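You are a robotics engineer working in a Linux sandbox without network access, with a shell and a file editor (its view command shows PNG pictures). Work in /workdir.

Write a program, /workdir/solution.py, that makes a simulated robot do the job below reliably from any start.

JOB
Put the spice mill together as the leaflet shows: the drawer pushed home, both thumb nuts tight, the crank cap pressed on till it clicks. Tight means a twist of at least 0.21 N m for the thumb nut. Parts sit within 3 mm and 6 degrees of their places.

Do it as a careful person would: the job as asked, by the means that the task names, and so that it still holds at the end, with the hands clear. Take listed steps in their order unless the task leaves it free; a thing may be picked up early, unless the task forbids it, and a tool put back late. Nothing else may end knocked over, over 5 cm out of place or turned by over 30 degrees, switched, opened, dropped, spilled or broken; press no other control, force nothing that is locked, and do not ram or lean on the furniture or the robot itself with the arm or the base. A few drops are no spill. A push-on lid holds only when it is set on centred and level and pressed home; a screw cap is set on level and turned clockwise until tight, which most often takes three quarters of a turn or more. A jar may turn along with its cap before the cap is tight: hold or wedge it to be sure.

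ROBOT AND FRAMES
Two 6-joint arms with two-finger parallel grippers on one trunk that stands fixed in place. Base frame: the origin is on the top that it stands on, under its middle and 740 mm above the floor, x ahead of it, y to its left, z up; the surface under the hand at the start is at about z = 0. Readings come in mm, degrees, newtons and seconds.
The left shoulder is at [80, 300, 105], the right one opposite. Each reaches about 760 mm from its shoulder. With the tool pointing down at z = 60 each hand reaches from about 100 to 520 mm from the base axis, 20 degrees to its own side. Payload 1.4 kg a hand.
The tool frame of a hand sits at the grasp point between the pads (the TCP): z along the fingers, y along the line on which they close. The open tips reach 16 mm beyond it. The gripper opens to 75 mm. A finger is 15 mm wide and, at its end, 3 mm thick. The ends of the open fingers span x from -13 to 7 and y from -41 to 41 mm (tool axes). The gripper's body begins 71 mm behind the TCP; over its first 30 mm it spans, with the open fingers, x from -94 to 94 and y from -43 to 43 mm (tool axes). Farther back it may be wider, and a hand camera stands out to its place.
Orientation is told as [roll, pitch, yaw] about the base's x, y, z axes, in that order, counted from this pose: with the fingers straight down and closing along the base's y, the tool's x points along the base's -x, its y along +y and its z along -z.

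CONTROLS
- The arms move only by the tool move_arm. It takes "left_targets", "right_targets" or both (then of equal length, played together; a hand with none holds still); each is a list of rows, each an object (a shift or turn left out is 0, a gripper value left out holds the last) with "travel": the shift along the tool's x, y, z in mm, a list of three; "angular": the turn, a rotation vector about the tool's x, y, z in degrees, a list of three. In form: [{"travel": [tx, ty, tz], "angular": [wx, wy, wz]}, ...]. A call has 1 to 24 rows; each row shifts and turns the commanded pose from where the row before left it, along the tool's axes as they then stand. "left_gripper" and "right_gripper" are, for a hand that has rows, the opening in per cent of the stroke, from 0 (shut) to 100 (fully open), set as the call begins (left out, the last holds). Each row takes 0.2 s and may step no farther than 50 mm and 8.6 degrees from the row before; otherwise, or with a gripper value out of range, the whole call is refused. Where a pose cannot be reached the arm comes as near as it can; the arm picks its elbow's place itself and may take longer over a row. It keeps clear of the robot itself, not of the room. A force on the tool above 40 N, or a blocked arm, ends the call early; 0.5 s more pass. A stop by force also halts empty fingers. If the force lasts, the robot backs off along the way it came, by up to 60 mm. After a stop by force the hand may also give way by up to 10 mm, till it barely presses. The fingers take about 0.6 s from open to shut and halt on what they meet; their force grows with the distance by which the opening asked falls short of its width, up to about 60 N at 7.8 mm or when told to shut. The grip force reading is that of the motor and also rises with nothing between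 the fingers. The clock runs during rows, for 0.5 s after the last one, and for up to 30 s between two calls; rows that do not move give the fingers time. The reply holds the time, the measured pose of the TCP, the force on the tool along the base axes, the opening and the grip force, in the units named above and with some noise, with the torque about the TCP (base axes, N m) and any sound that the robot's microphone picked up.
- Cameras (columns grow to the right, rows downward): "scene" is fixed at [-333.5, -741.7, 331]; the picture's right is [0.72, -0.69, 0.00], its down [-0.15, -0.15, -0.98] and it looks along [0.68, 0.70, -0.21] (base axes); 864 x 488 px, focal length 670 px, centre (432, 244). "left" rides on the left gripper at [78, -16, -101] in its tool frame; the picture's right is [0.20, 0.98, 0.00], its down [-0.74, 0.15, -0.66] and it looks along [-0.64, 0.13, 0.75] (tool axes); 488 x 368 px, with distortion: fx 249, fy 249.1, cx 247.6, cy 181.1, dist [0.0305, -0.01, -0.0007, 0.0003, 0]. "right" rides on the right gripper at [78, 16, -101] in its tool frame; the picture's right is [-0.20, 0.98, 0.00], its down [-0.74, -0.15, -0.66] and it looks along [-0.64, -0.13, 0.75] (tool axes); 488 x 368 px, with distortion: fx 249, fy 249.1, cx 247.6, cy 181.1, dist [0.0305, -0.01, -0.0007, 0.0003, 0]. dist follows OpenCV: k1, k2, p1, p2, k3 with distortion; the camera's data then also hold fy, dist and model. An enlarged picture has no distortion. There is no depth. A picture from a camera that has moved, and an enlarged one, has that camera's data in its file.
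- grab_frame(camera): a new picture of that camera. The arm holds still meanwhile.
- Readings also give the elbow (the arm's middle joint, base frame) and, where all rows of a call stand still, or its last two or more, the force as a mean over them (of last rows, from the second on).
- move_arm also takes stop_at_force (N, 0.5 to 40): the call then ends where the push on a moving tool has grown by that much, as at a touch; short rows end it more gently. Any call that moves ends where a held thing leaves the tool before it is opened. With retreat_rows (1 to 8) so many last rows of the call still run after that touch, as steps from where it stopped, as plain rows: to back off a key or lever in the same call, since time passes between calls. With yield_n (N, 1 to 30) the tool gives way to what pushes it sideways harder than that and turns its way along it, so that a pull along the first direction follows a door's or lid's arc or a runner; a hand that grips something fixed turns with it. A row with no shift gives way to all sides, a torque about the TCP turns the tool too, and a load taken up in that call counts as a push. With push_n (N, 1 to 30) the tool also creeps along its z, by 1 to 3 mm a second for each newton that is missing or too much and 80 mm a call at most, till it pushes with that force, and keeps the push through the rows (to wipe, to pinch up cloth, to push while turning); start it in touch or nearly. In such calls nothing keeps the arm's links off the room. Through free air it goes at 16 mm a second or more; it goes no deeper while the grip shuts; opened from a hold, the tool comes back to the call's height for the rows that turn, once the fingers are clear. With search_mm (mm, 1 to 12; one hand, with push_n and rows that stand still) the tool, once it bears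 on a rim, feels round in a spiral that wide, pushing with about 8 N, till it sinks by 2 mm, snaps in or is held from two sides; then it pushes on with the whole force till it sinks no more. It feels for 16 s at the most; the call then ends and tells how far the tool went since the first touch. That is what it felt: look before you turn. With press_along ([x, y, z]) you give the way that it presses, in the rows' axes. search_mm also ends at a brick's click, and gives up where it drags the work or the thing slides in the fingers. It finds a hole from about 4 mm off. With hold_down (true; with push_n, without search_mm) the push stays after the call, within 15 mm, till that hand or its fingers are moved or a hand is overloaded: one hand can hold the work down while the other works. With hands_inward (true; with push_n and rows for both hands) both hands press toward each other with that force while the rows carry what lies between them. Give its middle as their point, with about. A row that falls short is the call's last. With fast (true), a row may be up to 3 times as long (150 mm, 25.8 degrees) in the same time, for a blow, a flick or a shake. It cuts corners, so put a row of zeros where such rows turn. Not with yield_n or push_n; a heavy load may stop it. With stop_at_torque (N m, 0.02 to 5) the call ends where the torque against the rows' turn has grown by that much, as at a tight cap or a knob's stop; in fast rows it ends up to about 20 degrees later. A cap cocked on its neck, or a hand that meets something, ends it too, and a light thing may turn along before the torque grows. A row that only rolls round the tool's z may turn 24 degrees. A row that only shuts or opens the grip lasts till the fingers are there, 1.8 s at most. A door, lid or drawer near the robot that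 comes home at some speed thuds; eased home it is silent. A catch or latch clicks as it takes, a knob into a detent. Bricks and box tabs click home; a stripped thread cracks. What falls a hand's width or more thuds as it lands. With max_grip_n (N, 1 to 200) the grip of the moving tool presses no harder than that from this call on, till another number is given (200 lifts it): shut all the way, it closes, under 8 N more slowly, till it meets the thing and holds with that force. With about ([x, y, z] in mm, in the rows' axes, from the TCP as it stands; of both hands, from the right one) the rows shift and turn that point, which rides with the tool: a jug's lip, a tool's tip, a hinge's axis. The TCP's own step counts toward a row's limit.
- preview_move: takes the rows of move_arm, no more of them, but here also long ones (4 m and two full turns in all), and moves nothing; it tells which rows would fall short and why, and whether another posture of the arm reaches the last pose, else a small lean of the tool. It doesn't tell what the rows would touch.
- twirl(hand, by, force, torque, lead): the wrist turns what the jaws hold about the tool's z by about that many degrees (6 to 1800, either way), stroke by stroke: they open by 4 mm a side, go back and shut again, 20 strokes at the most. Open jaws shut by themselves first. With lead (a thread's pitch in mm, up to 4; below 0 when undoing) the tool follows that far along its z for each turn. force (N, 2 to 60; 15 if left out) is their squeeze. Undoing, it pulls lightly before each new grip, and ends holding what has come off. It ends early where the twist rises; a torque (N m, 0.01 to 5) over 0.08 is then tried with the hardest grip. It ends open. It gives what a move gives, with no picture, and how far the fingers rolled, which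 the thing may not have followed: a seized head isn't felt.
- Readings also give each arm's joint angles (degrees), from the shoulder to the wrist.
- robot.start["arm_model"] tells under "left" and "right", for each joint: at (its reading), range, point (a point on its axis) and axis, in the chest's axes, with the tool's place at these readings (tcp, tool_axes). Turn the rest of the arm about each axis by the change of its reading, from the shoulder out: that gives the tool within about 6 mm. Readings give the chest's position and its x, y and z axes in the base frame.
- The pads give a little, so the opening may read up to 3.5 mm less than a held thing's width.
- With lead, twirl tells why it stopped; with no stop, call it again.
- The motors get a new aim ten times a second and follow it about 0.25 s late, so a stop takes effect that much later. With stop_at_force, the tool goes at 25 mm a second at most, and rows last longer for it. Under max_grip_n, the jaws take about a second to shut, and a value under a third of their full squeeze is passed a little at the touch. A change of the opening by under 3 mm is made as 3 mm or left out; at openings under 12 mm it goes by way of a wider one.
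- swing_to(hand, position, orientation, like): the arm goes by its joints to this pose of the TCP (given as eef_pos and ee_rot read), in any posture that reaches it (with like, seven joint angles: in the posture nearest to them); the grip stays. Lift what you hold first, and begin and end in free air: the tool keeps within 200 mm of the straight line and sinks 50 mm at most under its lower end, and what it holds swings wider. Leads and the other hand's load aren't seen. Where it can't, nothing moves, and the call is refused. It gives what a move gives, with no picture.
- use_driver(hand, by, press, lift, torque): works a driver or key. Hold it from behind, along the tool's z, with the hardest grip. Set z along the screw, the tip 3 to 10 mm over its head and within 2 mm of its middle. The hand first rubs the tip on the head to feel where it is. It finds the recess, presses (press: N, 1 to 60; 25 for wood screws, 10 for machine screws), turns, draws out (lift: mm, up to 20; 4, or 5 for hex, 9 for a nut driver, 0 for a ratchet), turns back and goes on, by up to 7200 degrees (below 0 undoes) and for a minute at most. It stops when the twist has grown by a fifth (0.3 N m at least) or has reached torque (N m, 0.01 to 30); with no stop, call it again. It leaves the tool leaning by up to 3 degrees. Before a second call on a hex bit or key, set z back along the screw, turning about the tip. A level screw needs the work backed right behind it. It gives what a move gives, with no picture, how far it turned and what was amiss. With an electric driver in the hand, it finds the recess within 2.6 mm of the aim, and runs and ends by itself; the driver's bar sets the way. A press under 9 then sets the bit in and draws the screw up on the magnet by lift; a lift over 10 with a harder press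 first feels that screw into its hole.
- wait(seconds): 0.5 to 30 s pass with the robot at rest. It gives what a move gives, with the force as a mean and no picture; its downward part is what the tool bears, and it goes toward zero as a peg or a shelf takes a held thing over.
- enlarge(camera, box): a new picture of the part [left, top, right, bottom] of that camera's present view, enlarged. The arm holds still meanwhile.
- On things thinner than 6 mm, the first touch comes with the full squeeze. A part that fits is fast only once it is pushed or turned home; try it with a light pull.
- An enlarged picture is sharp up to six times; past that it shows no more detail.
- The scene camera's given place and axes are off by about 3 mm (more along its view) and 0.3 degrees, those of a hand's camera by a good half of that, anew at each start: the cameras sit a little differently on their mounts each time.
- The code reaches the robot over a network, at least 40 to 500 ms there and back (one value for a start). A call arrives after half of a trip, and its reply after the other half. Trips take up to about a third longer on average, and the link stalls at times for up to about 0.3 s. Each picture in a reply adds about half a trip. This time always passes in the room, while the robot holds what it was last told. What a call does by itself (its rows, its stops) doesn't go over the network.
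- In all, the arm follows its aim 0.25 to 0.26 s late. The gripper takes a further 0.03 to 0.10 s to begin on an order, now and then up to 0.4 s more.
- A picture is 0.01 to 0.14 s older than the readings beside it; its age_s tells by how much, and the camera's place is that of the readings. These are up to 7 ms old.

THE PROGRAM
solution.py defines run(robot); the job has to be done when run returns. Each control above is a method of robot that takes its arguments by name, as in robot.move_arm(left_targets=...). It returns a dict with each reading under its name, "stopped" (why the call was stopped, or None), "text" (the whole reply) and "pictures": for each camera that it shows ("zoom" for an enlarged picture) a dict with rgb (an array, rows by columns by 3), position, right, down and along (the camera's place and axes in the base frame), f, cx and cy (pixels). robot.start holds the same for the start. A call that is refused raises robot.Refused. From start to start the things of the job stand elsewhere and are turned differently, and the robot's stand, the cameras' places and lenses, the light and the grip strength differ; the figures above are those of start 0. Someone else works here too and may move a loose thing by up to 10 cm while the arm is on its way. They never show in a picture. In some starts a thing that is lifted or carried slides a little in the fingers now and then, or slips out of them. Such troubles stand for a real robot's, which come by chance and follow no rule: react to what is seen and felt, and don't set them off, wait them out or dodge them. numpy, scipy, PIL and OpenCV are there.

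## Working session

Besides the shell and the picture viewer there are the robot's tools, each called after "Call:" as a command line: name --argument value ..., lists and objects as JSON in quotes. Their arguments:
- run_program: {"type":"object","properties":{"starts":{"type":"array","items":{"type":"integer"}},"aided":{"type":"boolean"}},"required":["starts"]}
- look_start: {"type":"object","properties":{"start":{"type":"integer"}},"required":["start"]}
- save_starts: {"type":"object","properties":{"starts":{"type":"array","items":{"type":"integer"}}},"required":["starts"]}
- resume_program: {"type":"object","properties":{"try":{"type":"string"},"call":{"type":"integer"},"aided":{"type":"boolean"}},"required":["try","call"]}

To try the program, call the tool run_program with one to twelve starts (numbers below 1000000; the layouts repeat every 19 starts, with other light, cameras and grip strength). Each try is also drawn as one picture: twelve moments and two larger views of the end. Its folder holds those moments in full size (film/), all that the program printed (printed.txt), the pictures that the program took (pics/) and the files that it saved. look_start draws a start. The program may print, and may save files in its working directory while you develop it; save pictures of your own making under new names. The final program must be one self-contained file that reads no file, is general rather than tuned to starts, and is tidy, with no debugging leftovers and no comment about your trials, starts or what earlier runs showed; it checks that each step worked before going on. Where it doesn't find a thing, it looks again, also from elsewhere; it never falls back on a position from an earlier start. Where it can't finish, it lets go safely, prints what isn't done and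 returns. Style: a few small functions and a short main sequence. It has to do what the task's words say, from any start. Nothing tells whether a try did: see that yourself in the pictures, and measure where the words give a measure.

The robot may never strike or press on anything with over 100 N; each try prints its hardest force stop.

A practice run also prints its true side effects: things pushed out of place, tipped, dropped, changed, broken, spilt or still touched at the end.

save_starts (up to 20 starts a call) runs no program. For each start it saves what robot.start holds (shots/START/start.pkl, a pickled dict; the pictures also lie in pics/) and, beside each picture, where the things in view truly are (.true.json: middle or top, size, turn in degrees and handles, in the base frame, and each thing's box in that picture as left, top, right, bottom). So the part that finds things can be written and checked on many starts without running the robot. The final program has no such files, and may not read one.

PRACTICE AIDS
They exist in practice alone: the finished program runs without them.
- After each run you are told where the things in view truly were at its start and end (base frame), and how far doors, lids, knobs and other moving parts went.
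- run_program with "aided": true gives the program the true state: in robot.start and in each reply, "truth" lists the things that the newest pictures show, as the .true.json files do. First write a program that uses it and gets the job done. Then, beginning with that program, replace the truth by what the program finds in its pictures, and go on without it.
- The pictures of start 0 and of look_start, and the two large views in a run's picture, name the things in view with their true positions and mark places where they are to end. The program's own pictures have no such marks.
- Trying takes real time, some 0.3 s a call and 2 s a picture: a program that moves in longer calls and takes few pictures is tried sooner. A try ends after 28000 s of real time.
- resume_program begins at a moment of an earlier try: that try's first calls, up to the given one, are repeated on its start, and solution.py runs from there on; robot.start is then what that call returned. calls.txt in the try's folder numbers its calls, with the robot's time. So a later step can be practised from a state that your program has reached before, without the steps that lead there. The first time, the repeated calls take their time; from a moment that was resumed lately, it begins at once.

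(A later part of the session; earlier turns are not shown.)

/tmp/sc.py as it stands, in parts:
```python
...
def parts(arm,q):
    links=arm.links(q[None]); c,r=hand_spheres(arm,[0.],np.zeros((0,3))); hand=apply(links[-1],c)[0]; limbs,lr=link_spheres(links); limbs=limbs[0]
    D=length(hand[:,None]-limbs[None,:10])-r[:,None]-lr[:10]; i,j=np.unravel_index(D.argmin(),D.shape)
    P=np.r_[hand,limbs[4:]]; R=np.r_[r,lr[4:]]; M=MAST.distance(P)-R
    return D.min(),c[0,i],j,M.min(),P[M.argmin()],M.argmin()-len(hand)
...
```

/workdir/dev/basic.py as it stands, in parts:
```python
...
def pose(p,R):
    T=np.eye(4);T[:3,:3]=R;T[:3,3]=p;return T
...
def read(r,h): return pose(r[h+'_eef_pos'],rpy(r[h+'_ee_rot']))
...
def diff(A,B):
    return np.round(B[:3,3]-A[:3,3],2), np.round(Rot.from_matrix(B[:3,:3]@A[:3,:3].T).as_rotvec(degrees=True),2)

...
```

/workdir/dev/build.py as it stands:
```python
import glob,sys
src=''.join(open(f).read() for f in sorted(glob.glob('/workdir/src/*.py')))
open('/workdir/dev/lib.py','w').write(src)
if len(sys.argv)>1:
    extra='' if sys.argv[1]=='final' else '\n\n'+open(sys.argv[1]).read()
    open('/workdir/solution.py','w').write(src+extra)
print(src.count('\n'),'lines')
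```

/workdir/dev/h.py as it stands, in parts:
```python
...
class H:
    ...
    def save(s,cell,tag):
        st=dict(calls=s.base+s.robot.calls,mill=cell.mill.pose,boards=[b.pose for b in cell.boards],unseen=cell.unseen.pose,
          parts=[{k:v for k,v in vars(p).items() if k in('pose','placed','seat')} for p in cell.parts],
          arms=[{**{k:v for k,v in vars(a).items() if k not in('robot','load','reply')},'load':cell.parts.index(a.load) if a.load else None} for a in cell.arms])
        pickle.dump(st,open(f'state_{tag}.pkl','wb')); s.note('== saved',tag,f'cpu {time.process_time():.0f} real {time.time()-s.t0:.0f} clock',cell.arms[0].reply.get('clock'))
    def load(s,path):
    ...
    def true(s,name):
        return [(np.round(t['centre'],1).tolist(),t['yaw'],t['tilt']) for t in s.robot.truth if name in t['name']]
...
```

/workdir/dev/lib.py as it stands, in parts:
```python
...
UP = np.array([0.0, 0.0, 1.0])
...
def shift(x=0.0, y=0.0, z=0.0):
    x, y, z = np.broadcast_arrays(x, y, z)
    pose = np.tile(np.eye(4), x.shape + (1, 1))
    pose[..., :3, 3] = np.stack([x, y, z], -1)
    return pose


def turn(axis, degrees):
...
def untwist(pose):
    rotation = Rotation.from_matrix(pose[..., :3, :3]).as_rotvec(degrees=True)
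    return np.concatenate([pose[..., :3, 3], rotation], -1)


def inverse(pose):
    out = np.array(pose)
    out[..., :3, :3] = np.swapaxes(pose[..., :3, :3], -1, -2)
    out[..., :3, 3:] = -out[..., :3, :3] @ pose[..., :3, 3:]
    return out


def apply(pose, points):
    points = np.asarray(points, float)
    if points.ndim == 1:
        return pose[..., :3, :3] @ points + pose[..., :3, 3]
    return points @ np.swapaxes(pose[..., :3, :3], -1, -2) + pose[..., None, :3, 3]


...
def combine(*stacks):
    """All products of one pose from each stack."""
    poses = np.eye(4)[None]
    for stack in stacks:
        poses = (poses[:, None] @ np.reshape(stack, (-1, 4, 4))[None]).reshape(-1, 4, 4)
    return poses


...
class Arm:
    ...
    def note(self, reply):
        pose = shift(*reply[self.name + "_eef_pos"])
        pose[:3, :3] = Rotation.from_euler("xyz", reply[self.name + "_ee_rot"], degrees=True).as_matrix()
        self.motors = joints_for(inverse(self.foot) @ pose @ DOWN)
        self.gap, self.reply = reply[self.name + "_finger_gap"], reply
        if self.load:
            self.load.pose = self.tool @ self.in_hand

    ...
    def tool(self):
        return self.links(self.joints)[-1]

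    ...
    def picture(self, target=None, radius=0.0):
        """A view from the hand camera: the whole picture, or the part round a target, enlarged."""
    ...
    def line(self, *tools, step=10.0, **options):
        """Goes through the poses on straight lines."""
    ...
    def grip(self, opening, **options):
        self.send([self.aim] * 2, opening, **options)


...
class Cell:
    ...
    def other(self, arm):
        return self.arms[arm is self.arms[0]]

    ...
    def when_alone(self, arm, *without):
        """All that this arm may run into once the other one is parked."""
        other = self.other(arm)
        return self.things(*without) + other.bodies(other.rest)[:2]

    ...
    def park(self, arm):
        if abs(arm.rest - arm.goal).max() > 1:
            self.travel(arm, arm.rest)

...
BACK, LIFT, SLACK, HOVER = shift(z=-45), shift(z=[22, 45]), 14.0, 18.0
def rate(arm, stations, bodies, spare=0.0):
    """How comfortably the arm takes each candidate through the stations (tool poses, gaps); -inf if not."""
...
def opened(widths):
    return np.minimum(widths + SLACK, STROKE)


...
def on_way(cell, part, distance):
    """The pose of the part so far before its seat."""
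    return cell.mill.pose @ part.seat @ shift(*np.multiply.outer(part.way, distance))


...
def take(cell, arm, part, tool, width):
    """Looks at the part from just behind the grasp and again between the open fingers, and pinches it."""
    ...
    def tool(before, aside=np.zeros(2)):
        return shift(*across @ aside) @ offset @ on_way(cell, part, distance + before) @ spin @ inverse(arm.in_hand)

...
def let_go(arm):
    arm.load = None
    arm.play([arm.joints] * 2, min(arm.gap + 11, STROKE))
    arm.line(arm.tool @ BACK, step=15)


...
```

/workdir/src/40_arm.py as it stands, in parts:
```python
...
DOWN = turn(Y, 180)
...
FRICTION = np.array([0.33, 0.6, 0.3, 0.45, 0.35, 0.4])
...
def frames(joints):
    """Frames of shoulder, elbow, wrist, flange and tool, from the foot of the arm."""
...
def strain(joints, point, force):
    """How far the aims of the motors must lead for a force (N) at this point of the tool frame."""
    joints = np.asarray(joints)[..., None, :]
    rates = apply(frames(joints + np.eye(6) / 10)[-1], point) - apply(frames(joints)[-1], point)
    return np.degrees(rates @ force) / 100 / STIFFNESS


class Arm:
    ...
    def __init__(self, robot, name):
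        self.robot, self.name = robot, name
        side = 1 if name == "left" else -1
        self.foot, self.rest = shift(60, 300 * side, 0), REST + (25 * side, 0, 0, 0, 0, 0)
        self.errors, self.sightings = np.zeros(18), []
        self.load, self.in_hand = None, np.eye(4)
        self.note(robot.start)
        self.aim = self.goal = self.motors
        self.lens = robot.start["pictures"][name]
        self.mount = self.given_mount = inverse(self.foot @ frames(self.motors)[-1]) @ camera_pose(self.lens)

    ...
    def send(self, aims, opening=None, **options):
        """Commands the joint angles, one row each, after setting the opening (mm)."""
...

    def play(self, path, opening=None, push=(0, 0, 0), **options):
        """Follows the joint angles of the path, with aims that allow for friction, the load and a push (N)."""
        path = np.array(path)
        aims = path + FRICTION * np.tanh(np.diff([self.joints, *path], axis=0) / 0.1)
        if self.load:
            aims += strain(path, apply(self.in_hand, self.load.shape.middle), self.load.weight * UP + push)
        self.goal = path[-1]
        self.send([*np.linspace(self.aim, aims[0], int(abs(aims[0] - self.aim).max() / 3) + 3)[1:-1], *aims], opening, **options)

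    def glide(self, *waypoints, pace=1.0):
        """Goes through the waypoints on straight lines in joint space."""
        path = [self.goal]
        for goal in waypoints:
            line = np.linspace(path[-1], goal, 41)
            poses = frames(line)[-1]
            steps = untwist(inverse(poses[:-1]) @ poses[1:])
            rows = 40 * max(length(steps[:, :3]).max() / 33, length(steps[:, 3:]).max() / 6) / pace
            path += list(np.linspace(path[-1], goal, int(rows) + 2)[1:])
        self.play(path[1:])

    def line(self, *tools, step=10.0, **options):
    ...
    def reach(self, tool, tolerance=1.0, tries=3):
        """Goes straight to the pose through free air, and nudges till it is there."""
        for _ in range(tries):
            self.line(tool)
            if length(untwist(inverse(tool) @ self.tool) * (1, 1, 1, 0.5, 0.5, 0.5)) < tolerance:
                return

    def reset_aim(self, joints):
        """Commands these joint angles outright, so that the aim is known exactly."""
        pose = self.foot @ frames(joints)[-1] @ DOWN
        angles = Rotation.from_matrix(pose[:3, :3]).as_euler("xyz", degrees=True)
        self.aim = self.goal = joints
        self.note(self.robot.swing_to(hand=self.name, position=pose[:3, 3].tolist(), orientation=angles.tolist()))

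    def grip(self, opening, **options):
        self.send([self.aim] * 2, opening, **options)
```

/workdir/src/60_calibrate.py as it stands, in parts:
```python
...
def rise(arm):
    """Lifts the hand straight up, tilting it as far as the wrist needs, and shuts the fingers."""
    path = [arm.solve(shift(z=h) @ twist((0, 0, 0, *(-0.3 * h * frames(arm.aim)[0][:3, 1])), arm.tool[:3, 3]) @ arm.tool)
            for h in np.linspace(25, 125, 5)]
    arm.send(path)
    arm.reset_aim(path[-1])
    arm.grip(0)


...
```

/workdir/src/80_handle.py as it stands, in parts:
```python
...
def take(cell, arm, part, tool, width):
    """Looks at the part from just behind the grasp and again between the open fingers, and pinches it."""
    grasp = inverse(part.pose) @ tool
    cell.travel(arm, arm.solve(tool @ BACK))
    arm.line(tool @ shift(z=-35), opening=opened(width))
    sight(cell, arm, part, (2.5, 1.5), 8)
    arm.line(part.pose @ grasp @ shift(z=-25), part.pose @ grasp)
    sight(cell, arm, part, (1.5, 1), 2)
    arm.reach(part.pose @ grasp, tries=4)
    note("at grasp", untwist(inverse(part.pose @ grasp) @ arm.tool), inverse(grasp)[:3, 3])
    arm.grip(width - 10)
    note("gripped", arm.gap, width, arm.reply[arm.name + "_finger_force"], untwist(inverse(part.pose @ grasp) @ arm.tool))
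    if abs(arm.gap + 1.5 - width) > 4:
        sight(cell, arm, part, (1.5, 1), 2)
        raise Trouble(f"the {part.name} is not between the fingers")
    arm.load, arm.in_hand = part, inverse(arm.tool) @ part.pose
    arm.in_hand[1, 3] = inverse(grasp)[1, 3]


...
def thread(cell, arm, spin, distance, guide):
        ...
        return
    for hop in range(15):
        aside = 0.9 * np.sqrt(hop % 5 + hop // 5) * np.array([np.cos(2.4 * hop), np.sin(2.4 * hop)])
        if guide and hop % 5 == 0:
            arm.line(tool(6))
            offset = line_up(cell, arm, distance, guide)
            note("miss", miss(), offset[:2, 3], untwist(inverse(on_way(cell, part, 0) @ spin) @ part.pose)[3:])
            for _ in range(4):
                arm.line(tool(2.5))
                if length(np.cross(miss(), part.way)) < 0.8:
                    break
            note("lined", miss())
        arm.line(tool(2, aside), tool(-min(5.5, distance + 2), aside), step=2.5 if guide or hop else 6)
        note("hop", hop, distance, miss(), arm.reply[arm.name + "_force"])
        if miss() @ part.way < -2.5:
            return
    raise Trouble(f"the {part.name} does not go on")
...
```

```bash
cd /workdir; ls runs | tail -2; cat runs/023*/notes.txt | cut -c1-260
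```

```text
022_start4
023_start3
296 pick nut right 18.10 [ 0.7 -0.1 -0.7] -0.74
300 slid [-0.5 -1.8 -0.5]
300 fit nut 0.63 [-1.5 0.2 0.4 -0. -0.1 -0.1]
302 slid [0.3 1.4 0.1]
302 fit nut 0.66 [-0.5 0.1 0.1 -0.1 -0. -0. ]
306 at grasp [ 0.9 -1.1 0.2 0.1 0.1 0.2] [ 9.7 0. 18.9]
307 gripped 26.70 28.00 50.80 [ 0.3 -0.7 0.1 -0.  0.  0.2]
309 slid [0.2 0.6 0.3]
309 fit nut 0.68 [ 0.2 -0.1 -0.1 -0.1 -0. -0.1]
309 weight nut 0.86 [ 0.3 0.1 -0.4 -0.4 -0.1 -0.1]
309 sweep [-inf -inf -inf -inf -inf -inf -inf -inf -inf -inf 5.8 5.8 5.8 5.8 -inf 5.6 5.8 5.8 4.7 -inf -inf -inf -inf -inf]
309 k 13 45
314 mill 0.42 [ 0.2 1.8 -0. -0.  0. -0.9]
314 anchor 0.57 [-0.  0.2 0. -0.  0.1 -0. ]
314 anchor 0.65 [ 0.2 -0.2 1.1 0.2 0. -0.1]
314 fit nut 0.50 [ 0.1 0.3 -1.2 -0.2 -0.1 -0. ]
316 hover [ 0.1 0.6 17.4 0. -0.1 -0.1] [2.1 0.9 0. ] 5.00 [([389.0, 8.0, 185.0], -166.0, 0), ([447.0, -298.0, 19.0], -18.0, 0)] 26.70 50.70
318 down12 [-0.4 1. 11.1 0. -0.1 -0.1] [1. 0.8 0.7] -3.00 [([389.0, 8.0, 179.0], -166.0, 0), ([447.0, -298.0, 19.0], -18.0, 0)] 26.70 50.30
320 down9 [ 0.4 0.7 8.  0.1 -0.3 -0. ] [2. 1.8 0.9] -2.00 [([389.0, 8.0, 176.0], -166.0, 0), ([447.0, -298.0, 19.0], -18.0, 0)] 26.70 50.60
322 down6 [ 0.2 0.1 5.3 0.1 -0.3 0. ] [1.5 0.4 0.5] 2.00 [([388.0, 8.0, 173.0], -166.0, 0), ([447.0, -298.0, 19.0], -18.0, 0)] 26.70 50.90
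324 down3 [-0.3 1.5 5.6 0.1 -0.2 -0.1] [1. 1.4 2.6] -3.00 [([388.0, 8.0, 173.0], -165.0, 0), ([447.0, -298.0, 19.0], -18.0, 0)] 26.70 50.80
326 turned [ -0.5  0.  5.1 -0.1  0.1 -44.7] [-1. -2.7 -1.2] 6.00 [([388.0, 8.0, 173.0], 150.0, 0), ([447.0, -298.0, 19.0], -18.0, 0)] 27.00 18.10
329 back [ 0.4 -0.  5.9 -0. -0.1 -0.1] [1.4 1.5 1.9] -3.00 [([388.0, 8.0, 173.0], 150.0, 0), ([447.0, -298.0, 19.0], -18.0, 0)] 38.00 0.20
332 shut [-0.1 0.2 5.9 0. -0.1 0. ] [1.6 1.3 0. ] -1.00 [([388.0, 8.0, 173.0], 150.0, 0), ([447.0, -298.0, 19.0], -18.0, 0)] 27.30 13.40
334 turned [ -0.7  0.1  5.3 -0.1  0. -44.8] [ 0.2 -1.8 0.4] 8.00 [([388.0, 8.0, 173.0], 105.0, 0), ([447.0, -298.0, 19.0], -18.0, 0)] 27.30 13.70
337 back [-0.8 0.6 6.  0.1 -0.2 -0. ] [0.1 2.3 0.7] -2.00 [([388.0, 8.0, 173.0], 105.0, 0), ([447.0, -298.0, 19.0], -18.0, 0)] 38.30 0.00
340 shut [-0.3 0.3 6.  0.1 0.  0.3] [0.6 1.6 0.8] 1.00 [([388.0, 8.0, 173.0], 105.0, 0), ([447.0, -298.0, 19.0], -18.0, 0)] 26.70 11.00
342 turned [ -1.2 -0.2  5.4 -0.2  0.2 -44.8] [ 0.3 -2.9 1. ] 4.00 [([388.0, 8.0, 173.0], 60.0, 0), ([447.0, -298.0, 19.0], -18.0, 0)] 26.40 11.00
345 back [-0.2 0.1 5.8 0.1 -0.2 -0.1] [1.8 2.2 0.7] -4.00 [([388.0, 8.0, 173.0], 60.0, 0), ([447.0, -298.0, 19.0], -18.0, 0)] 37.40 0.00
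348 shut [-0.2 -0.1 5.9 -0.2 0.2 0.1] [0.9 1.4 0.6] -2.00 [([388.0, 8.0, 173.0], 60.0, 0), ([447.0, -298.0, 19.0], -18.0, 0)] 26.40 15.10
350 turned [ -1.  -0.2  5.3 -0.3 -0.2 -44.7] [-0.6 -2.5 0. ] 4.00 [([388.0, 8.0, 173.0], 17.0, 0), ([447.0, -298.0, 19.0], -18.0, 0)] 26.40 14.40
353 back [-0.8 -0.3 5.9 -0.  0.1 0.1] [0.7 2. 0.5] -3.00 [([388.0, 8.0, 173.0], 17.0, 0), ([447.0, -298.0, 19.0], -18.0, 0)] 38.30 0.10
356 shut [-1.3 0.3 5.2 -0.3 -0.1 0.2] [ 0.4 0.7 -0.9] -3.00 [([388.0, 8.0, 173.0], 17.0, 0), ([447.0, -298.0, 19.0], -18.0, 0)] 27.00 14.20
358 turned [ -1.5  0.3  4.4 -0.3  0.3 -44.9] [-0.1 -2.1 0.5] 5.00 [([388.0, 8.0, 173.0], -27.0, 0), ([447.0, -298.0, 19.0], -18.0, 0)] 27.00 13.80
361 back [-1.6 1.6 4.2 -0.1 -0.4 -0.2] [0.2 1.1 0.4] -2.00 [([388.0, 8.0, 173.0], -27.0, 0), ([447.0, -298.0, 19.0], -18.0, 0)] 38.00 0.00
364 shut [-1.  0.9 4.4 -0.1 -0.2 0.1] [0.7 2.3 1.9] 1.00 [([388.0, 8.0, 173.0], -27.0, 0), ([447.0, -298.0, 19.0], -18.0, 0)] 27.30 15.30
366 turned [ -1.2 -0.1  4.  -0.1  0.2 -44.6] [ 0. -3.6 -0.2] 9.00 [([388.0, 8.0, 173.0], -72.0, 0), ([447.0, -298.0, 19.0], -18.0, 0)] 27.30 15.20
369 back [-0.7 0.1 3.3 -0.1 -0.2 -0.2] [1.6 1.8 0.4] -1.00 [([388.0, 8.0, 173.0], -72.0, 0), ([447.0, -298.0, 19.0], -18.0, 0)] 38.30 0.10
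372 shut [-0.7 0.2 3.3 -0. -0.2 0.1] [ 1.5 1.6 -0.2] -3.00 [([388.0, 8.0, 173.0], -72.0, 0), ([447.0, -298.0, 19.0], -18.0, 0)] 26.70 14.60
374 turned [ -1.  0.3  2.5 -0.1  0.1 -44.7] [-0.6 -2.6 -0.1] 8.00 [([388.0, 8.0, 173.0], -117.0, 0), ([447.0, -298.0, 19.0], -18.0, 0)] 26.70 14.80
377 back [-1.3 -0.4 3.4 0.  0.  0. ] [0.5 2.3 0.3] -5.00 [([388.0, 8.0, 173.0], -117.0, 0), ([447.0, -298.0, 19.0], -18.0, 0)] 37.70 0.00
380 shut [-2.8 1.5 2.6 -0.3 0.  0.1] [0.3 2. 0.4] -3.00 [([388.0, 8.0, 173.0], -117.0, 0), ([447.0, -298.0, 19.0], -18.0, 0)] 26.40 14.90
382 turned [ -2.  0.7  2.4 -0.2  0.3 -44.6] [-0.1 -1.8 -0.2] 8.00 [([388.0, 8.0, 172.0], -162.0, 0), ([447.0, -298.0, 19.0], -18.0, 0)] 26.40 14.00
385 back [-0.8 -0.6 2.6 -0.2 -0.3 -0.2] [1.6 2.8 0.7] -1.00 [([388.0, 8.0, 172.0], -162.0, 0), ([447.0, -298.0, 19.0], -18.0, 0)] 38.30 0.00
388 shut [-1.7 1.1 2.9 -0.3 0.  0.1] [0.2 1.7 1.5] -7.00 [([388.0, 8.0, 172.0], -161.0, 0), ([447.0, -298.0, 19.0], -18.0, 0)] 27.00 14.30
388 == saved x cpu 9 real 196 clock 610.30
```

```bash
cd /workdir; cat > dev/t8.py <<'E'
def run(robot):
    import sys,traceback; sys.path.insert(0,'/workdir/dev')
    import h
    H=h.H(globals(),robot); cell=H.load('/workdir/runs/023_start3/state_x.pkl')
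    part=cell.parts[8]; arm=cell.arms[1]; arm.grip(40,max_grip_n=200); let_go(arm); part.pose=on_way(cell,part,5); cell.park(cell.arms[0])
    best=[]
    for a in cell.arms:
        tools=combine(part.pose,part.spins,part.grasps); w=np.full(len(tools),28.)
        r=rate(a,[(tools,w+10),(shift(z=-5)@tools,w+10)],cell.when_alone(a,part),1.0).reshape(24,-1)
        ok=np.isfinite(r); runs=np.cumprod([np.roll(ok,n,0) for n in range(24)],0).sum(0)
        score=runs+part.merits/2; k,g=np.unravel_index(score.argmax(),score.shape)
        note(a.name,runs[k,g],k,g,tools.reshape(24,-1,4,4)[k,g][:3,2],part.merits[g],runs.max()); best.append((score.max(),a,k,g,runs[k,g]))
    _,arm,k,g,n=max(best,key=lambda b:b[0]); span=(n-1)*15; spin=part.spins[k]; cell.park(cell.other(arm))
    take(cell,arm,part,part.pose@spin@part.grasps[g],28)
    part.pose=part.pose@spin; arm.in_hand=inverse(arm.tool)@part.pose; P=part.pose
    T=lambda z,a=0:shift(z=z)@P@turn(Z,-a)@inverse(arm.in_hand)
    rel=lambda:untwist(inverse(P)@arm.tool@arm.in_hand)
    def tell(tag,look=False):
        if look: arm.picture(part.middle,30)
        note(tag,rel(),arm.reply[arm.name+'_force'],arm.reply[arm.name+'_ft_torque'][2]*100,str(H.true('nut')[-1:]) if look else '',arm.gap,arm.reply[arm.name+'_finger_force'],arm.reply['text'].split('chest axes')[-1][55:])
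    z=0; hits=0
    for k in range(22):
        arm.grip(0,max_grip_n=13)
        arm.line(*[T(z,a) for a in range(0,span+1,15)],step=24); tell('turned',True)
        if arm.reply[arm.name+'_ft_torque'][2]>0.2: hits+=1
        if hits==2: break
        z-=span/360
        arm.line(*[T(z,a) for a in range(span,-1,-15)],step=24,opening=37)
    H.save(cell,'y')
E
python3 dev/build.py dev/t8.py
```

```text
1173 lines
```

Call:
resume_program --try "023_start3" --call 388 --aided true

```text
start 3: the program crashed; ended at 730 s after 5 calls; force stops 0; side effects: none; picture: runs/024_start3/film.png
truly, at the start (base frame, mm): spice drawer middle [311.0, 249.0, 35.0], turned -173.0 degrees; brass bush middle [244.0, 164.0, 21.0], turned 32.0 degrees; burr shaft middle [504.0, 207.0, 78.0], turned 145.0 degrees; ring burr middle [454.0, 339.0, 31.0], turned 116.0 degrees; copper hopper middle [358.0, 142.0, 36.0], turned 109.0 degrees; black pillar middle [465.0, -374.0, 48.0], turned -90.0 degrees; black pillar middle [465.0, -434.0, 48.0], turned -90.0 degrees; bridge bar middle [265.0, -325.0, 24.0], turned -90.0 degrees; white spacer middle [365.0, -446.0, 19.0], turned 159.0 degrees; red grind ring middle [216.0, -303.0, 15.0], turned -52.0 degrees; mill crank middle [400.0, -314.0, 41.0], turned -90.0 degrees; thumb nut middle [479.0, -247.0, 19.0], turned 161.0 degrees; thumb nut middle [447.0, -298.0, 19.0], turned -18.0 degrees; red crank cap middle [308.0, -456.0, 21.0], turned 112.0 degrees; cream burr board middle [368.0, 251.0, 14.0], turned -87.0 degrees; cream parts board middle [365.0, -355.0, 13.0], turned -90.0 degrees
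truly, at the end (base frame, mm): spice drawer middle [360.0, -39.0, 35.0], turned -92.0 degrees; burr shaft middle [387.0, -40.0, 133.0], turned 134.0 degrees; ring burr middle [388.0, -40.0, 91.0], turned 89.0 degrees; copper hopper middle [388.0, -41.0, 128.0], turned 59.0 degrees; black pillar middle [389.0, 9.0, 116.0], turned -91.0 degrees; black pillar middle [387.0, -88.0, 116.0], turned -1.0 degrees; bridge bar middle [388.0, -40.0, 157.0], turned -92.0 degrees; white spacer middle [365.0, -446.0, 19.0], turned 159.0 degrees; red grind ring middle [216.0, -303.0, 15.0], turned -52.0 degrees; mill crank middle [400.0, -314.0, 41.0], turned -90.0 degrees; thumb nut middle [388.0, 8.0, 172.0], turned -162.0 degrees; thumb nut middle [447.0, -298.0, 19.0], turned -18.0 degrees; red crank cap middle [308.0, -456.0, 21.0], turned 112.0 degrees; cream parts board middle [365.0, -355.0, 13.0], turned -90.0 degrees; cream burr board middle [368.0, 251.0, 14.0], turned -87.0 degrees
Traceback (most recent call last):
  File "solution.py", line 1189, in run
    take(cell,arm,part,part.pose@spin@part.grasps[g],28)
    ~~~~^^^^^^^^^^^^^^^^^^^^^^^^^^^^^^^^^^^^^^^^^^^^^^^^
  File "solution.py", line 1010, in take
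    cell.travel(arm, arm.solve(tool @ BACK))
    ~~~~~~~~~~~^^^^^^^^^^^^^^^^^^^^^^^^^^^^^
  File "solution.py", line 784, in travel
    arm.glide(*self.route(arm, goal), pace=0.8 if arm.load else 1.0)
               ~~~~~~~~~~^^^^^^^^^^^
  File "solution.py", line 781, in route
    raise Trouble(f"the {arm.name} arm finds no clear way")
<run_path>.Trouble: the left arm finds no clear way
```

```bash
cd /workdir; ls runs | tail -1; cat runs/024*/notes.txt | cut -c1-260; tail -3 runs/024*/printed.txt
```

```text
024_start3
392 left 10 2 40 [ 0.8 0.4 -0.5] 7.97 10
392 right 9 7 24 [-0.1 0.6 -0.8] 7.86 9
  File "solution.py", line 781, in route
    raise Trouble(f"the {arm.name} arm finds no clear way")
<run_path>.Trouble: the left arm finds no clear way
```

```bash
cd /workdir; python3 - <<'E'
p='/workdir/dev/t8.py'; s=open(p).read()
s=s.replace("[(tools,w+10),(shift(z=-5)@tools,w+10)]","[(tools,w+14),(shift(z=-5)@tools,w+10),(tools@BACK,w+14)]")
open(p,'w').write(s)
E
python3 dev/build.py dev/t8.py
```

```text
1173 lines
```

Call:
resume_program --try "023_start3" --call 388 --aided true

```text
start 3: the program crashed; ended at 946 s after 93 calls; force stops 0; side effects: mill bridge is still touched; picture: runs/025_start3/film.png
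truly, at the start (base frame, mm): spice drawer middle [311.0, 249.0, 35.0], turned -173.0 degrees; brass bush middle [244.0, 164.0, 21.0], turned 32.0 degrees; burr shaft middle [504.0, 207.0, 78.0], turned 145.0 degrees; ring burr middle [454.0, 339.0, 31.0], turned 116.0 degrees; copper hopper middle [358.0, 142.0, 36.0], turned 109.0 degrees; black pillar middle [465.0, -374.0, 48.0], turned -90.0 degrees; black pillar middle [465.0, -434.0, 48.0], turned -90.0 degrees; bridge bar middle [265.0, -325.0, 24.0], turned -90.0 degrees; white spacer middle [365.0, -446.0, 19.0], turned 159.0 degrees; red grind ring middle [216.0, -303.0, 15.0], turned -52.0 degrees; mill crank middle [400.0, -314.0, 41.0], turned -90.0 degrees; thumb nut middle [479.0, -247.0, 19.0], turned 161.0 degrees; thumb nut middle [447.0, -298.0, 19.0], turned -18.0 degrees; red crank cap middle [308.0, -456.0, 21.0], turned 112.0 degrees; cream burr board middle [368.0, 251.0, 14.0], turned -87.0 degrees; cream parts board middle [365.0, -355.0, 13.0], turned -90.0 degrees
truly, at the end (base frame, mm): spice drawer middle [360.0, -39.0, 35.0], turned -92.0 degrees; burr shaft middle [388.0, -40.0, 133.0], turned 134.0 degrees; ring burr middle [388.0, -40.0, 91.0], turned 89.0 degrees; copper hopper middle [389.0, -41.0, 128.0], turned 59.0 degrees; black pillar middle [389.0, 8.0, 116.0], turned -90.0 degrees; black pillar middle [387.0, -88.0, 116.0], turned -1.0 degrees; bridge bar middle [388.0, -40.0, 156.0], turned -91.0 degrees; white spacer middle [365.0, -446.0, 19.0], turned 159.0 degrees; red grind ring middle [216.0, -303.0, 15.0], turned -52.0 degrees; mill crank middle [400.0, -314.0, 41.0], turned -90.0 degrees; thumb nut middle [389.0, 8.0, 167.0], turned -169.0 degrees;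 thumb nut middle [447.0, -298.0, 19.0], turned -18.0 degrees; red crank cap middle [308.0, -456.0, 21.0], turned 112.0 degrees; mill body middle [371.0, -39.0, 87.0], turned -91.0 degrees; cream burr board middle [368.0, 251.0, 14.0], turned -87.0 degrees; mill leaflet middle [634.0, -60.0, 133.0], turned -91.0 degrees
Traceback (most recent call last):
  File "solution.py", line 1199, in run
    arm.line(*[T(z,a) for a in range(0,span+1,15)],step=24); tell('turned',True)
    ~~~~~~~~^^^^^^^^^^^^^^^^^^^^^^^^^^^^^^^^^^^^^^^^^^^^^^^
  File "solution.py", line 581, in line
    self.play(path, **options)
    ~~~~~~~~~^^^^^^^^^^^^^^^^^
  File "/workdir/dev/h.py", line 10, in logged
    d=np.sign(np.diff([a.joints,*path],axis=0)[-1].round(1)); play(a,path,*x,**k)
                                                              ~~~~^^^^^^^^^^^^^^^
  File "solution.py", line 558, in play
    self.send([*np.linspace(self.aim, aims[0], int(abs(aims[0] - self.aim).max() / 3) + 3)[1:-1], *aims], opening, **options)
    ~~~~~~~~~^^^^^^^^^^^^^^^^^^^^^^^^^^^^^^^^^^^^^^^^^^^^^^^^^^^^^^^^^^^^^^^^^^^^^^^^^^^^^^^^^^^^^^^^^^^^^^^^^^^^^^^^^^^^^^^^
  File "solution.py", line 549, in send
    raise Trouble(f"the {self.name} arm stopped: {reply['stopped'] or 'out of reach'}")
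<run_path>.Trouble: the left arm stopped: stopped in row 13 (left hand): the held thing left the tool; the commanded pose is now the measured one
```

```bash
cd /workdir; ls runs | tail -1; cat runs/025*/notes.txt | cut -c1-260; tail -3 runs/025*/printed.txt
```

```text
025_start3
392 left 8 1 32 [ 0.7 0.2 -0.7] 8.44 8
392 right 7 6 24 [ 0.  0.6 -0.8] 7.86 7
396 slid [-0.2 0.1 -0.6]
396 fit nut 0.63 [ 0. -0.1 -0.1 0.2 -0.2 0. ]
398 slid [-0. -0. -0.2]
398 fit nut 0.63 [-0.1 0. -0. -0.1 0.2 0. ]
402 at grasp [ 3.6 0.2 0.8 -0.2 0.1 0.3] [ 8.2 0. 17.5]
403 gripped 26.10 28 44.50 [ 3.7 0.3 0.8 -0.2 0.1 0.3]
406 turned [ -0.7  -0.6  -0.1  -0.2  -0.4 -104.6] [-0.9 -0.6 -0.1] 6.00 [([447.0, -298.0, 19.0], -18.0, 0)] 26.70 13.00 
410 turned [ -0.3  0.3  -2.9  0.5  0.1 -104.9] [-2.5 0.5 -0.4] 8.00 [([447.0, -298.0, 19.0], -18.0, 0)] 27.00 11.90 
414 turned [ -0.3  0.9  -3.1  0.5  -0.1 -104.5] [-2.4 0.3 -0.2] 7.00 [([447.0, -298.0, 19.0], -18.0, 0)] 27.30 11.70 
418 turned [ -0.3  0.6  -3.   0.5  0.1 -104.5] [-2.8 0.6 0.3] 5.00 [([447.0, -298.0, 19.0], -18.0, 0)] 27.30 12.10 
422 turned [ -0.3  0.8  -3.1  0.6  0.3 -104.7] [-2.2 1. -0.7] 4.00 [([447.0, -298.0, 19.0], -18.0, 0)] 27.50 10.30 
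426 turned [ -0.3  0.  -3.2  0.3  -0.2 -104.7] [-2.3 0.7 -0.3] 6.00 [([447.0, -298.0, 19.0], -18.0, 0)] 27.50 14.80 
430 turned [ -0.5  -0.2  -3.5  0.6  0.1 -104.5] [-2.6 1.5 0.9] 6.00 [([447.0, -298.0, 19.0], -18.0, 0)] 27.50 14.60 
434 turned [ -1.  -0.1  -3.3  0.3  -0. -104.5] [-3.5 1.1 -0.1] 6.00 [([447.0, -298.0, 19.0], -18.0, 0)] 27.30 14.50 
438 turned [ -0.6  0.6  -2.7  0.6  0.3 -104.5] [-1.3 1.3 -0.1] 6.00 [([447.0, -298.0, 19.0], -18.0, 0)] 27.00 8.60 
442 turned [ -0.7  0.1  -3.4  0.4  0.2 -104.5] [-3.8 2.2 0.3] 7.00 [([447.0, -298.0, 19.0], -18.0, 0)] 26.40 9.00 
446 turned [ -0.5  0.2  -3.2  0.8  0.4 -104.7] [-2.1 0.8 0.8] 7.00 [([447.0, -298.0, 19.0], -18.0, 0)] 26.40 14.40 
450 turned [ -0.4  -0.7  -3.1  0.4  -0.3 -104.5] [-1.5 0.8 -0.3] 7.00 [([447.0, -298.0, 19.0], -18.0, 0)] 26.70 8.00 
454 turned [ -0.1  0.3  -3.   0.6  0.1 -104.7] [-0.2 0.8 -0.1] 5.00 [([447.0, -298.0, 19.0], -18.0, 0)] 27.00 11.00 
458 turned [ -0.7  -0.9  -3.4  0.4  -0.1 -104.3] [-0.9 0.2 -0.1] 9.00 [([447.0, -298.0, 19.0], -18.0, 0)] 27.00 11.50 
462 turned [ -0.8  -1.1  -3.4  0.8  -0.1 -104.5] [-2.6 -0.5 0. ] 7.00 [([447.0, -298.0, 19.0], -18.0, 0)] 27.30 11.70 
466 turned [ -1.3  -2.  -3.2  0.5  -0.1 -104.7] [-2.2 0.8 -0.1] 6.00 [([447.0, -298.0, 19.0], -18.0, 0)] 27.30 11.10 
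470 turned [ -0.6  -1.3  -3.3  0.4  0.1 -104.3] [-2.5 0.9 0.3] 6.00 [([447.0, -298.0, 19.0], -18.0, 0)] 27.50 11.50 
474 turned [ -1.5  -5.4  -3.  -0.5  -0.4 -104.8] [-3.8 0.4 -0.5] 16.00 [([447.0, -298.0, 19.0], -18.0, 0)] 26.70 9.90 
478 turned [ -1.4  -5.4  -3.2  0.1  -1.1 -104.9] [-2.3 0.2 0.2] 5.00 [([447.0, -298.0, 19.0], -18.0, 0)] 26.70 10.50 
  File "solution.py", line 549, in send
    raise Trouble(f"the {self.name} arm stopped: {reply['stopped'] or 'out of reach'}")
<run_path>.Trouble: the left arm stopped: stopped in row 13 (left hand): the held thing left the tool; the commanded pose is now the measured one
```

```bash
cd /workdir; head -14 runs/025*/joints.txt | cut -c1-150; tail -4 runs/025*/joints.txt | cut -c1-150; head -30 runs/023*/joints.txt | cut -c1-120 | tail -22; grep -o 'chest axes.*' runs/025*/texts.txt | cut -c60- | sort | uniq -c | sort -rn | head -5;  sed -n '16p;18p' runs/025*/texts.txt | cut -c1-1400
```

```text
390 r None 000000 [ 0.15 -0.09 -0.02 -0.01 -0.37  0.1 ] [-1.1, -0.2, -0.9] [0.03, -0.07, -0.01]
391 r None +--+-- [ 0.53  0.06 -0.3   0.36 -0.57 -0.23] [0.3, -0.3, 0.5] [0.03, -0.01, 0.03]
392 l None +-++++ [ 0.44  0.69 -0.17  0.08 -0.59 -0.36] [-0.2, -0.6, 1.6] [0.02, 0.0, -0.02]
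393 r None --++++ [-0.63 -0.04  0.22  0.22  0.31  0.25] [0.7, 1.3, 0.5] [-0.03, -0.06, -0.04]
394 l None -+-+++ [ 0.26  0.16 -1.07  0.13  0.05 -0.45] [-0.3, 0.9, -0.5] [-0.02, 0.04, -0.01]
395 l None +0+--- [ 0.38 -0.14 -0.52  0.12 -0.38 -0.3 ] [0.8, -1.2, 0.9] [0.03, -0.01, 0.01]
397 l None +++--- [ 0.3  -0.23 -0.64  0.09 -0.22 -0.48] [0.5, -1.3, 1.5] [0.03, -0.02, 0.0]
399 l None +--+-- [ 0.23 -0.27 -0.47 -0.28 -0.11 -0.  ] [0.2, -1.4, -0.4] [0.04, -0.04, 0.02]
400 l None +----0 [ 0.22 -0.12 -0.47 -0.1  -0.05 -0.34] [-0.2, -0.5, -0.2] [0.01, -0.03, -0.05]
401 l None +----- [ 0.26 -0.1  -0.51  0.03 -0.12 -0.23] [0.1, 0.5, -0.8] [-0.05, 0.01, 0.05]
402 l None +--0-- [ 0.23 -0.07 -0.52  0.04 -0.11 -0.19] [1.0, -0.8, 0.7] [0.02, 0.0, 0.04]
405 l nut ++-+-- [ 0.09  0.65 -1.16  1.32 -0.05 -0.77] [-0.9, -0.6, -0.1] [0.01, 0.15, 0.06]
407 l nut -+-+++ [ 0.13  0.5  -1.41  0.9  -0.13  0.2 ] [-1.0, 2.1, -0.5] [-0.01, 0.0, -0.07]
409 l nut ++-+-- [ 0.2   0.24 -0.76  0.62 -0.54 -0.11] [-2.5, 0.5, -0.4] [0.02, 0.04, 0.08]
473 l nut ++-+-- [ 0.55 -0.05  0.15  0.97  0.09 -1.16] [-3.8, 0.4, -0.5] [-0.02, -0.07, 0.16]
475 l nut -+-+++ [ 0.29  0.25 -0.42  1.06 -0.76  0.25] [-0.6, 1.8, 0.2] [-0.05, 0.0, -0.03]
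477 l nut ++-+-- [ 0.7   0.44 -0.54  1.68 -0.32 -0.98] [-2.3, 0.2, 0.2] [-0.01, 0.06, 0.05]
479 l nut -+-+++ [ 1.32  0.43  0.67 -3.    0.55  0.26] [-4.4, 3.4, 1.3] [-0.04, 0.07, -0.1]
308 r nut 0--+00 [ 0.27  0.1  -0.42 -0.39 -0.14 -0.05] [-2.1, -1.2, -1.1] [0.02, -0.01, 0.0]
310 r nut ++-+++ [ 0.17  0.19 -0.79 -0.05  0.2   0.14] [-1.2, -1.0, -2.0] [0.04, -0.01, -0.01]
311 l None -+---- [-0.09  0.16 -0.74  0.12 -0.44  0.4 ] [0.1, 0.2, 0.6] [0.03, 0.05, -0.01]
312 r nut +-+-++ [ 0.21 -0.23  0.25 -0.48 -0.28 -0.26] [1.7, 1.9, 1.2] [-0.02, 0.02, -0.02]
315 r nut +0+--- [ 0.04  0.01  0.01 -0.11  0.06  0.07] [2.1, 0.9, 0.0] [-0.07, 0.06, 0.05]
317 r nut 00+-00 [ 0.14 -0.03 -0.11  0.06 -0.04 -0.03] [1.0, 0.8, 0.7] [-0.05, 0.04, -0.03]
319 r nut +-+-00 [ 0.06 -0.09  0.05 -0.25 -0.05 -0.02] [2.0, 1.8, 0.9] [-0.02, -0.01, -0.02]
321 r nut +-+-00 [ 0.01 -0.19  0.23 -0.33 -0.04 -0.02] [1.5, 0.4, 0.5] [-0.06, -0.02, 0.02]
323 r nut 0-+-00 [ 0.23 -0.07  0.78 -0.88 -0.11 -0.04] [1.0, 1.4, 2.6] [-0.22, 0.11, -0.03]
325 r nut ++-+-- [ 0.04  0.33 -0.7   0.82 -0.05 -0.45] [-1.0, -2.7, -1.2] [-0.1, -0.02, 0.06]
327 r None 000000 [ 0.05 -0.33  0.39 -0.72 -0.    0.21] [0.0, 1.0, -0.1] [-0.02, -0.02, -0.01]
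328 r None --+-++ [-0.02 -0.01  0.25 -0.32  0.02  0.11] [1.4, 1.5, 1.9] [0.0, 0.06, -0.03]
333 r nut ++-+-- [ 0.11  0.19 -0.47  0.64 -0.13 -0.35] [0.2, -1.8, 0.4] [-0.12, 0.03, 0.08]
335 r None 000000 [ 0.25 -0.62  0.65 -0.89 -0.04  0.28] [0.5, 0.2, 0.1] [0.01, -0.01, 0.0]
336 r None --+-++ [ 0.18 -0.23  0.53 -0.46 -0.16 -0.09] [0.1, 2.3, 0.7] [-0.04, 0.02, -0.02]
341 r nut ++-+-- [ 0.06  0.31 -0.74  1.03  0.02 -0.43] [0.3, -2.9, 1.0] [-0.08, 0.06, 0.04]
343 r None 000000 [ 0.11 -0.52  0.3  -0.92 -0.07  0.26] [-0.7, 0.4, -0.7] [-0.01, 0.02, 0.0]
344 r None --+-++ [ 0.04 -0.19  0.42 -0.41 -0.02  0.04] [1.8, 2.2, 0.7] [-0.01, 0.04, -0.04]
349 r nut ++-+-- [ 0.2   0.25 -0.49  0.8  -0.43 -0.54] [-0.6, -2.5, 0.0] [0.0, -0.01, 0.04]
351 r None 000000 [ 0.18  0.04  0.06 -0.05 -0.02  0.  ] [0.5, 1.4, 0.1] [0.02, 0.0, -0.02]
352 r None --+-++ [ 0.02 -0.1   0.19  0.04 -0.01 -0.09] [0.7, 2.0, 0.5] [-0.02, 0.0, -0.03]
357 r nut ++-+-- [ 0.13  0.35 -0.84  1.11  0.02 -0.35] [-0.1, -2.1, 0.5] [-0.12, -0.02, 0.05]
     71 .0]]
      1 .0]] | stopped in row 13 (left hand): the held thing left the tool; the commanded pose is now the measured one
16 move_arm {'left_gripper': 0.0, 'max_grip_n': 13} clock: 746.7 | left_eef_pos: [390.0, 18.9, 174.6] | left_ee_rot: [2.4, -46.2, 14.1] | left_force: [0.0, -0.5, 0.6] | left_mean force: [0.38, -1.4, 0.24] | left_ft_torque: [0.08, -0.04, 0.03] | left_finger_gap: 26.7 | left_finger_force: 13.6 | left_joint angles: [51.6, 22.3, 0.0, 72.0, 65.3, 132.4, 58.8] | left_elbow: [135.0, 206.1, 349.1] | right_eef_pos: [270.4, -398.0, 310.6] | right_ee_rot: [0.1, -58.3, -25.1] | right_force: [0.2, 0.7, 1.3] | right_mean force: [0.7, 0.5, 0.93] | right_ft_torque: [0.0, -0.01, -0.03] | right_finger_gap: 51.0 | right_finger_force: 0.1 | right_joint angles: [-24.9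, -38.0, 0.0, 101.9, 57.8, 90.1, 0.1] | right_elbow: [-68.9, -240.0, 312.9] | left joints allow a turn about the tool's z of: [180.0, -60.0] | chest position: [0.1, 0.1, 105.1] | chest axes: [[1.0, 0.0, 0.0], [0.0, 1.0, 0.0], [0.0, 0.0, 1.0]]
18 enlarge {'camera': 'left', 'box': [176, 101, 318, 208]} 3.45 times; it has an f, cx and cy of its own
```

```bash
cd /workdir
python3 - <<'E'
p='/workdir/src/40_arm.py'; s=open(p).read()
s=s.replace("self.errors, self.sightings = np.zeros(18), []","self.errors, self.sightings = np.zeros(18), []\n        self.leads, self.adrift = np.array([FRICTION, -FRICTION]), False")
s=s.replace("                self.aim = self.goal = self.motors\n                raise","                self.aim, self.goal, self.adrift = self.motors, self.motors, True\n                raise")
a=s.index("    def play(self"); b=s.index("    def glide(")
s=s[:a]+'''    def play(self, path, opening=None, push=(0, 0, 0), free=False, **options):
        """Follows the joint angles of the path, with aims that allow for friction, the load and a push (N).

        A move through free air also teaches the arm how far each joint has to be led either way.
        """
        path = np.array(path)
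        rising = 0.5 + 0.5 * np.tanh(np.diff([self.joints, *path], axis=0) / 0.1)
        shares = np.stack([rising, 1 - rising], 1)
        aims = path + (shares * self.leads).sum(1)
        if self.load:
            aims += strain(path, apply(self.in_hand, self.load.shape.middle), self.load.weight * UP + push)
        self.goal = path[-1]
        self.send([*np.linspace(self.aim, aims[0], int(abs(aims[0] - self.aim).max() / 3) + 3)[1:-1], *aims],
                  opening, **options)
        if free:
            self.leads = (self.leads + 0.35 * shares[-1] * (self.goal - self.joints).clip(-1, 1)).clip(-1.5, 1.5)

'''+s[b:]
s=s.replace("        self.play(path[1:])\n","        self.play(path[1:], free=not self.adrift)\n        if self.adrift:\n            self.reset_aim()\n")
s=s.replace("            self.line(tool)\n            if length","            self.line(tool, free=True)\n            if length")
a=s.index("    def reset_aim("); b=s.index("    def grip(")
s=s[:a]+'''    def reset_aim(self):
        """Commands the aim outright: after a stop it is known only roughly."""
        pose = self.foot @ frames(self.aim)[-1] @ DOWN
        angles = Rotation.from_matrix(pose[:3, :3]).as_euler("xyz", degrees=True)
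        self.note(self.robot.swing_to(hand=self.name, position=pose[:3, 3].tolist(), orientation=angles.tolist()))
        self.adrift = False

'''+s[b:]
open(p,'w').write(s)
p='/workdir/src/60_calibrate.py'; s=open(p).read()
s=s.replace("    arm.send(path)\n    arm.reset_aim(path[-1])\n","    arm.play(path)\n    arm.reset_aim()\n")
open(p,'w').write(s)
p='/workdir/src/80_handle.py'; s=open(p).read()
s=s.replace("arm.line(tool(2.5))","arm.line(tool(2.5), free=True)").replace("arm.line(tool @ shift(z=-35), opening=opened(width))","arm.line(tool @ shift(z=-35), opening=opened(width), free=True)").replace("part.pose @ grasp @ shift(z=-25), part.pose @ grasp)","part.pose @ grasp @ shift(z=-25), part.pose @ grasp, free=True)")
open(p,'w').write(s)
p='/workdir/dev/t8.py'; s=open(p).read()
a=s.index("    z=0; hits=0")
s=s[:a]+'''    z=0
    for k in range(24):
        arm.grip(18)
        try: arm.line(*[T(z,a) for a in range(0,span+1,15)],step=24,stop_at_torque=0.15); tell('turned')
        except Trouble as e:
            tell('stopped',True); break
        z-=span/360
        arm.line(*[T(z,a) for a in range(span,-1,-15)],step=24,opening=37)
    H.save(cell,'y')
    a0=-rel()[5]
    arm.line(*[T(z,a) for a in np.linspace(a0,0,8)],step=24,opening=37); arm.grip(18); tell('again')
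    for a in range(2,40,2):
        arm.line(T(z,a)); tell(f'a{a}',a%10==0)
        if arm.reply[arm.name+'_ft_torque'][2]>1.3: break
    let_go(arm); arm.picture()
'''
open(p,'w').write(s)
E
python3 dev/build.py dev/t8.py
```

```text
1184 lines
```

Call:
resume_program --try "023_start3" --call 388 --aided true

```text
start 3: the program ran to its end; ended at 828 s after 60 calls; force stops 0; side effects: none; picture: runs/026_start3/film.png
truly, at the start (base frame, mm): spice drawer middle [311.0, 249.0, 35.0], turned -173.0 degrees; brass bush middle [244.0, 164.0, 21.0], turned 32.0 degrees; burr shaft middle [504.0, 207.0, 78.0], turned 145.0 degrees; ring burr middle [454.0, 339.0, 31.0], turned 116.0 degrees; copper hopper middle [358.0, 142.0, 36.0], turned 109.0 degrees; black pillar middle [465.0, -374.0, 48.0], turned -90.0 degrees; black pillar middle [465.0, -434.0, 48.0], turned -90.0 degrees; bridge bar middle [265.0, -325.0, 24.0], turned -90.0 degrees; white spacer middle [365.0, -446.0, 19.0], turned 159.0 degrees; red grind ring middle [216.0, -303.0, 15.0], turned -52.0 degrees; mill crank middle [400.0, -314.0, 41.0], turned -90.0 degrees; thumb nut middle [479.0, -247.0, 19.0], turned 161.0 degrees; thumb nut middle [447.0, -298.0, 19.0], turned -18.0 degrees; red crank cap middle [308.0, -456.0, 21.0], turned 112.0 degrees; cream burr board middle [368.0, 251.0, 14.0], turned -87.0 degrees; cream parts board middle [365.0, -355.0, 13.0], turned -90.0 degrees
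truly, at the end (base frame, mm): spice drawer middle [360.0, -39.0, 35.0], turned -92.0 degrees; burr shaft middle [387.0, -40.0, 133.0], turned 134.0 degrees; ring burr middle [388.0, -40.0, 91.0], turned 90.0 degrees; copper hopper middle [388.0, -41.0, 128.0], turned 59.0 degrees; black pillar middle [389.0, 9.0, 116.0], turned -90.0 degrees; black pillar middle [386.0, -88.0, 116.0], turned -1.0 degrees; bridge bar middle [388.0, -40.0, 157.0], turned -91.0 degrees; white spacer middle [365.0, -446.0, 19.0], turned 159.0 degrees; red grind ring middle [216.0, -303.0, 15.0], turned -52.0 degrees; mill crank middle [400.0, -314.0, 41.0], turned -90.0 degrees; thumb nut middle [388.0, 8.0, 171.0], turned -11.0 degrees; thumb nut middle [447.0, -298.0, 19.0], turned -18.0 degrees; red crank cap middle [308.0, -456.0, 21.0], turned 112.0 degrees; mill body middle [371.0, -39.0, 87.0], turned -91.0 degrees; cream burr board middle [368.0, 251.0, 14.0], turned -87.0 degrees; mill leaflet middle [634.0, -60.0, 133.0], turned -91.0 degrees
```

```bash
cd /workdir; ls runs | tail -1; cat runs/026*/notes.txt | cut -c1-260 | sed 's/\[(\[447.*0)\]//'; tail -3 runs/026*/printed.txt
```

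```text
026_start3
392 left 8 1 32 [ 0.7 0.2 -0.7] 8.44 8
392 right 7 6 24 [ 0.  0.6 -0.8] 7.86 7
396 slid [-0.1 -0.3 -0.7]
396 fit nut 0.62 [-0.  0. -0.  0.1 -0.2 0. ]
398 slid [-0.1 0.3 -0. ]
398 fit nut 0.62 [ 0.1 -0.1 -0.1 0.  0.2 0. ]
402 at grasp [ 1.5 -0.6 0.7 0.1 0. -0.2] [ 8.2 0. 17.5]
403 gripped 26.10 28 44.00 [ 1.7 0.  0.6 0. -0.1 0.1]
405 turned [ -0.1  -1.  -0.5  -0.5  -0.3 -104.6] [-2.6 -0.7 -0.2] 6.00  26.10 54.60 
408 turned [  0.3  -0.4  -0.5  -0.3  -0.2 -104.8] [-2.3 -0.7 0.1] 7.00  26.40 45.70 
411 turned [  0.1  0.4  -1.4  -0.3  -0.2 -104.5] [-2.7 -0.1 -0.2] 8.00  26.40 44.50 
414 turned [  0.1  -0.2  -1.4  -0.4  -0.3 -104.4] [-1. -1.2 -0.9] 8.00  26.70 45.20 
417 turned [  0.1  -0.7  -2.  -0.7  -0.4 -104.4] [-1.1 -2.2 -0.2] 5.00  26.70 50.00 
421 stopped [ 0.4 0.4 -1.4 -0.4 -0.2 -1. ] [0. 0.8 0.8] -3.00  27.00 50.20 topped in row 3 (left hand): the torque grew by the amount asked; the commanded pose is now the measured one
421 == saved y cpu 4 real 149 clock 796.00
423 again [ 1.4 0.1 1.7 -0.4 -0.2 0.5] [-1.3 1.7 0.1] -4.00  26.70 49.50 
424 a2 [ 1.4 0.1 1.7 -0.2 -0.2 -1.2] [ 1.2 -0.9 1.8] 6.00  26.70 48.80 
425 a4 [ 1.5 0.1 1.6 -0.2 -0.1 -3. ] [-0.4 -1.6 1.4] 7.00  26.70 49.20 
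426 a6 [ 1.5 0.2 1.2 -0.3 -0. -4.8] [-0.8 -0.8 1.3] 6.00  26.70 48.60 
427 a8 [ 1.5 0.2 1.3 -0.3 -0. -6.6] [-0.6 -1.5 1.2] 7.00  26.70 48.50 
429 a10 [ 1.4 0.1 1.4 -0.2 0.1 -8.6] [ 0. -0.3 0.9] 1.00  26.70 49.20 
430 a12 [ 1.5  0.  1.5 -0.3  0. -11.5] [ 0.4 -2.2 0.8] 7.00  26.70 49.20 
431 a14 [ 1.4  0.  1.6 -0.2  0.1 -12.9] [-0.7 -1.5 1.3] 10.00  26.70 48.60 
432 a16 [ 1.4 -0.3  1.7 -0.2  0. -15. ] [-0.6 -1.5 1.5] 9.00  26.70 49.30 
433 a18 [ 1.5 -0.4  1.9 -0.3  0. -17.2] [-0.1 -1.8 0.7] 7.00  26.70 48.40 
435 a20 [ 1.3 -0.5  2.  -0.3 -0.1 -19.4] [ 1.7 -3.1 2. ] 6.00  26.70 48.60 
436 a22 [ 1.5 -0.5  1.7 -0.3 -0.1 -21.1] [-1. -1.7 1.9] 8.00  26.70 49.00 
437 a24 [ 1.6 -0.6  1.9 -0.3 -0.1 -23. ] [ 0.1 -2.3 1.7] 6.00  26.70 48.80 
438 a26 [ 1.5 -0.6  1.9 -0.3 -0.2 -25.4] [ 1.4 -1.8 1.9] 8.00  26.70 49.10 
439 a28 [ 1.4 -0.8  1.7 -0.2  0.1 -27.1] [-0.5 -0.9 1.9] 8.00  26.70 49.10 
441 a30 [ 1.4 -0.8  1.9 -0.2 -0. -29.2] [ 0.6 -1.2 1.5] 3.00  26.70 48.30 
442 a32 [ 1.3 -0.8  1.8 -0.3 -0.1 -31.5] [-0.3 -1.3 1.6] 7.00  26.70 48.70 
443 a34 [ 1.3 -0.9  2.  -0.3 -0.1 -33.4] [ 1.1 -1.2 1.2] 3.00  26.70 48.90 
444 a36 [ 1.3 -0.8  1.8 -0.3 -0.1 -35.6] [ 0. -1. -0.1] 4.00  26.70 48.90 
445 a38 [ 1.3 -0.8  1.8 -0.3 -0.1 -37.7] [ 1.2 -1.4 0.9] 5.00  26.70 48.80 
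```

```bash
cd /workdir; python3 - <<'E'
p='/workdir/dev/t8.py'; s=open(p).read()
s=s.replace("stop_at_torque=0.15","stop_at_torque=0.25").replace("tell('stopped',True); break","tell('stopped',True)\n            if rel()[5]<-8 or k>15: break\n            arm.line(T(z,0),opening=37); continue")
s=s.replace("range(2,40,2)","range(2,60,2)").replace("arm.picture(part.middle,30)","arm.picture()").replace("str(H.true('nut')[-1:])","str(H.true('nut')+H.true('mill body'))")
open(p,'w').write(s)
E
python3 dev/build.py dev/t8.py
```

```text
1184 lines
```

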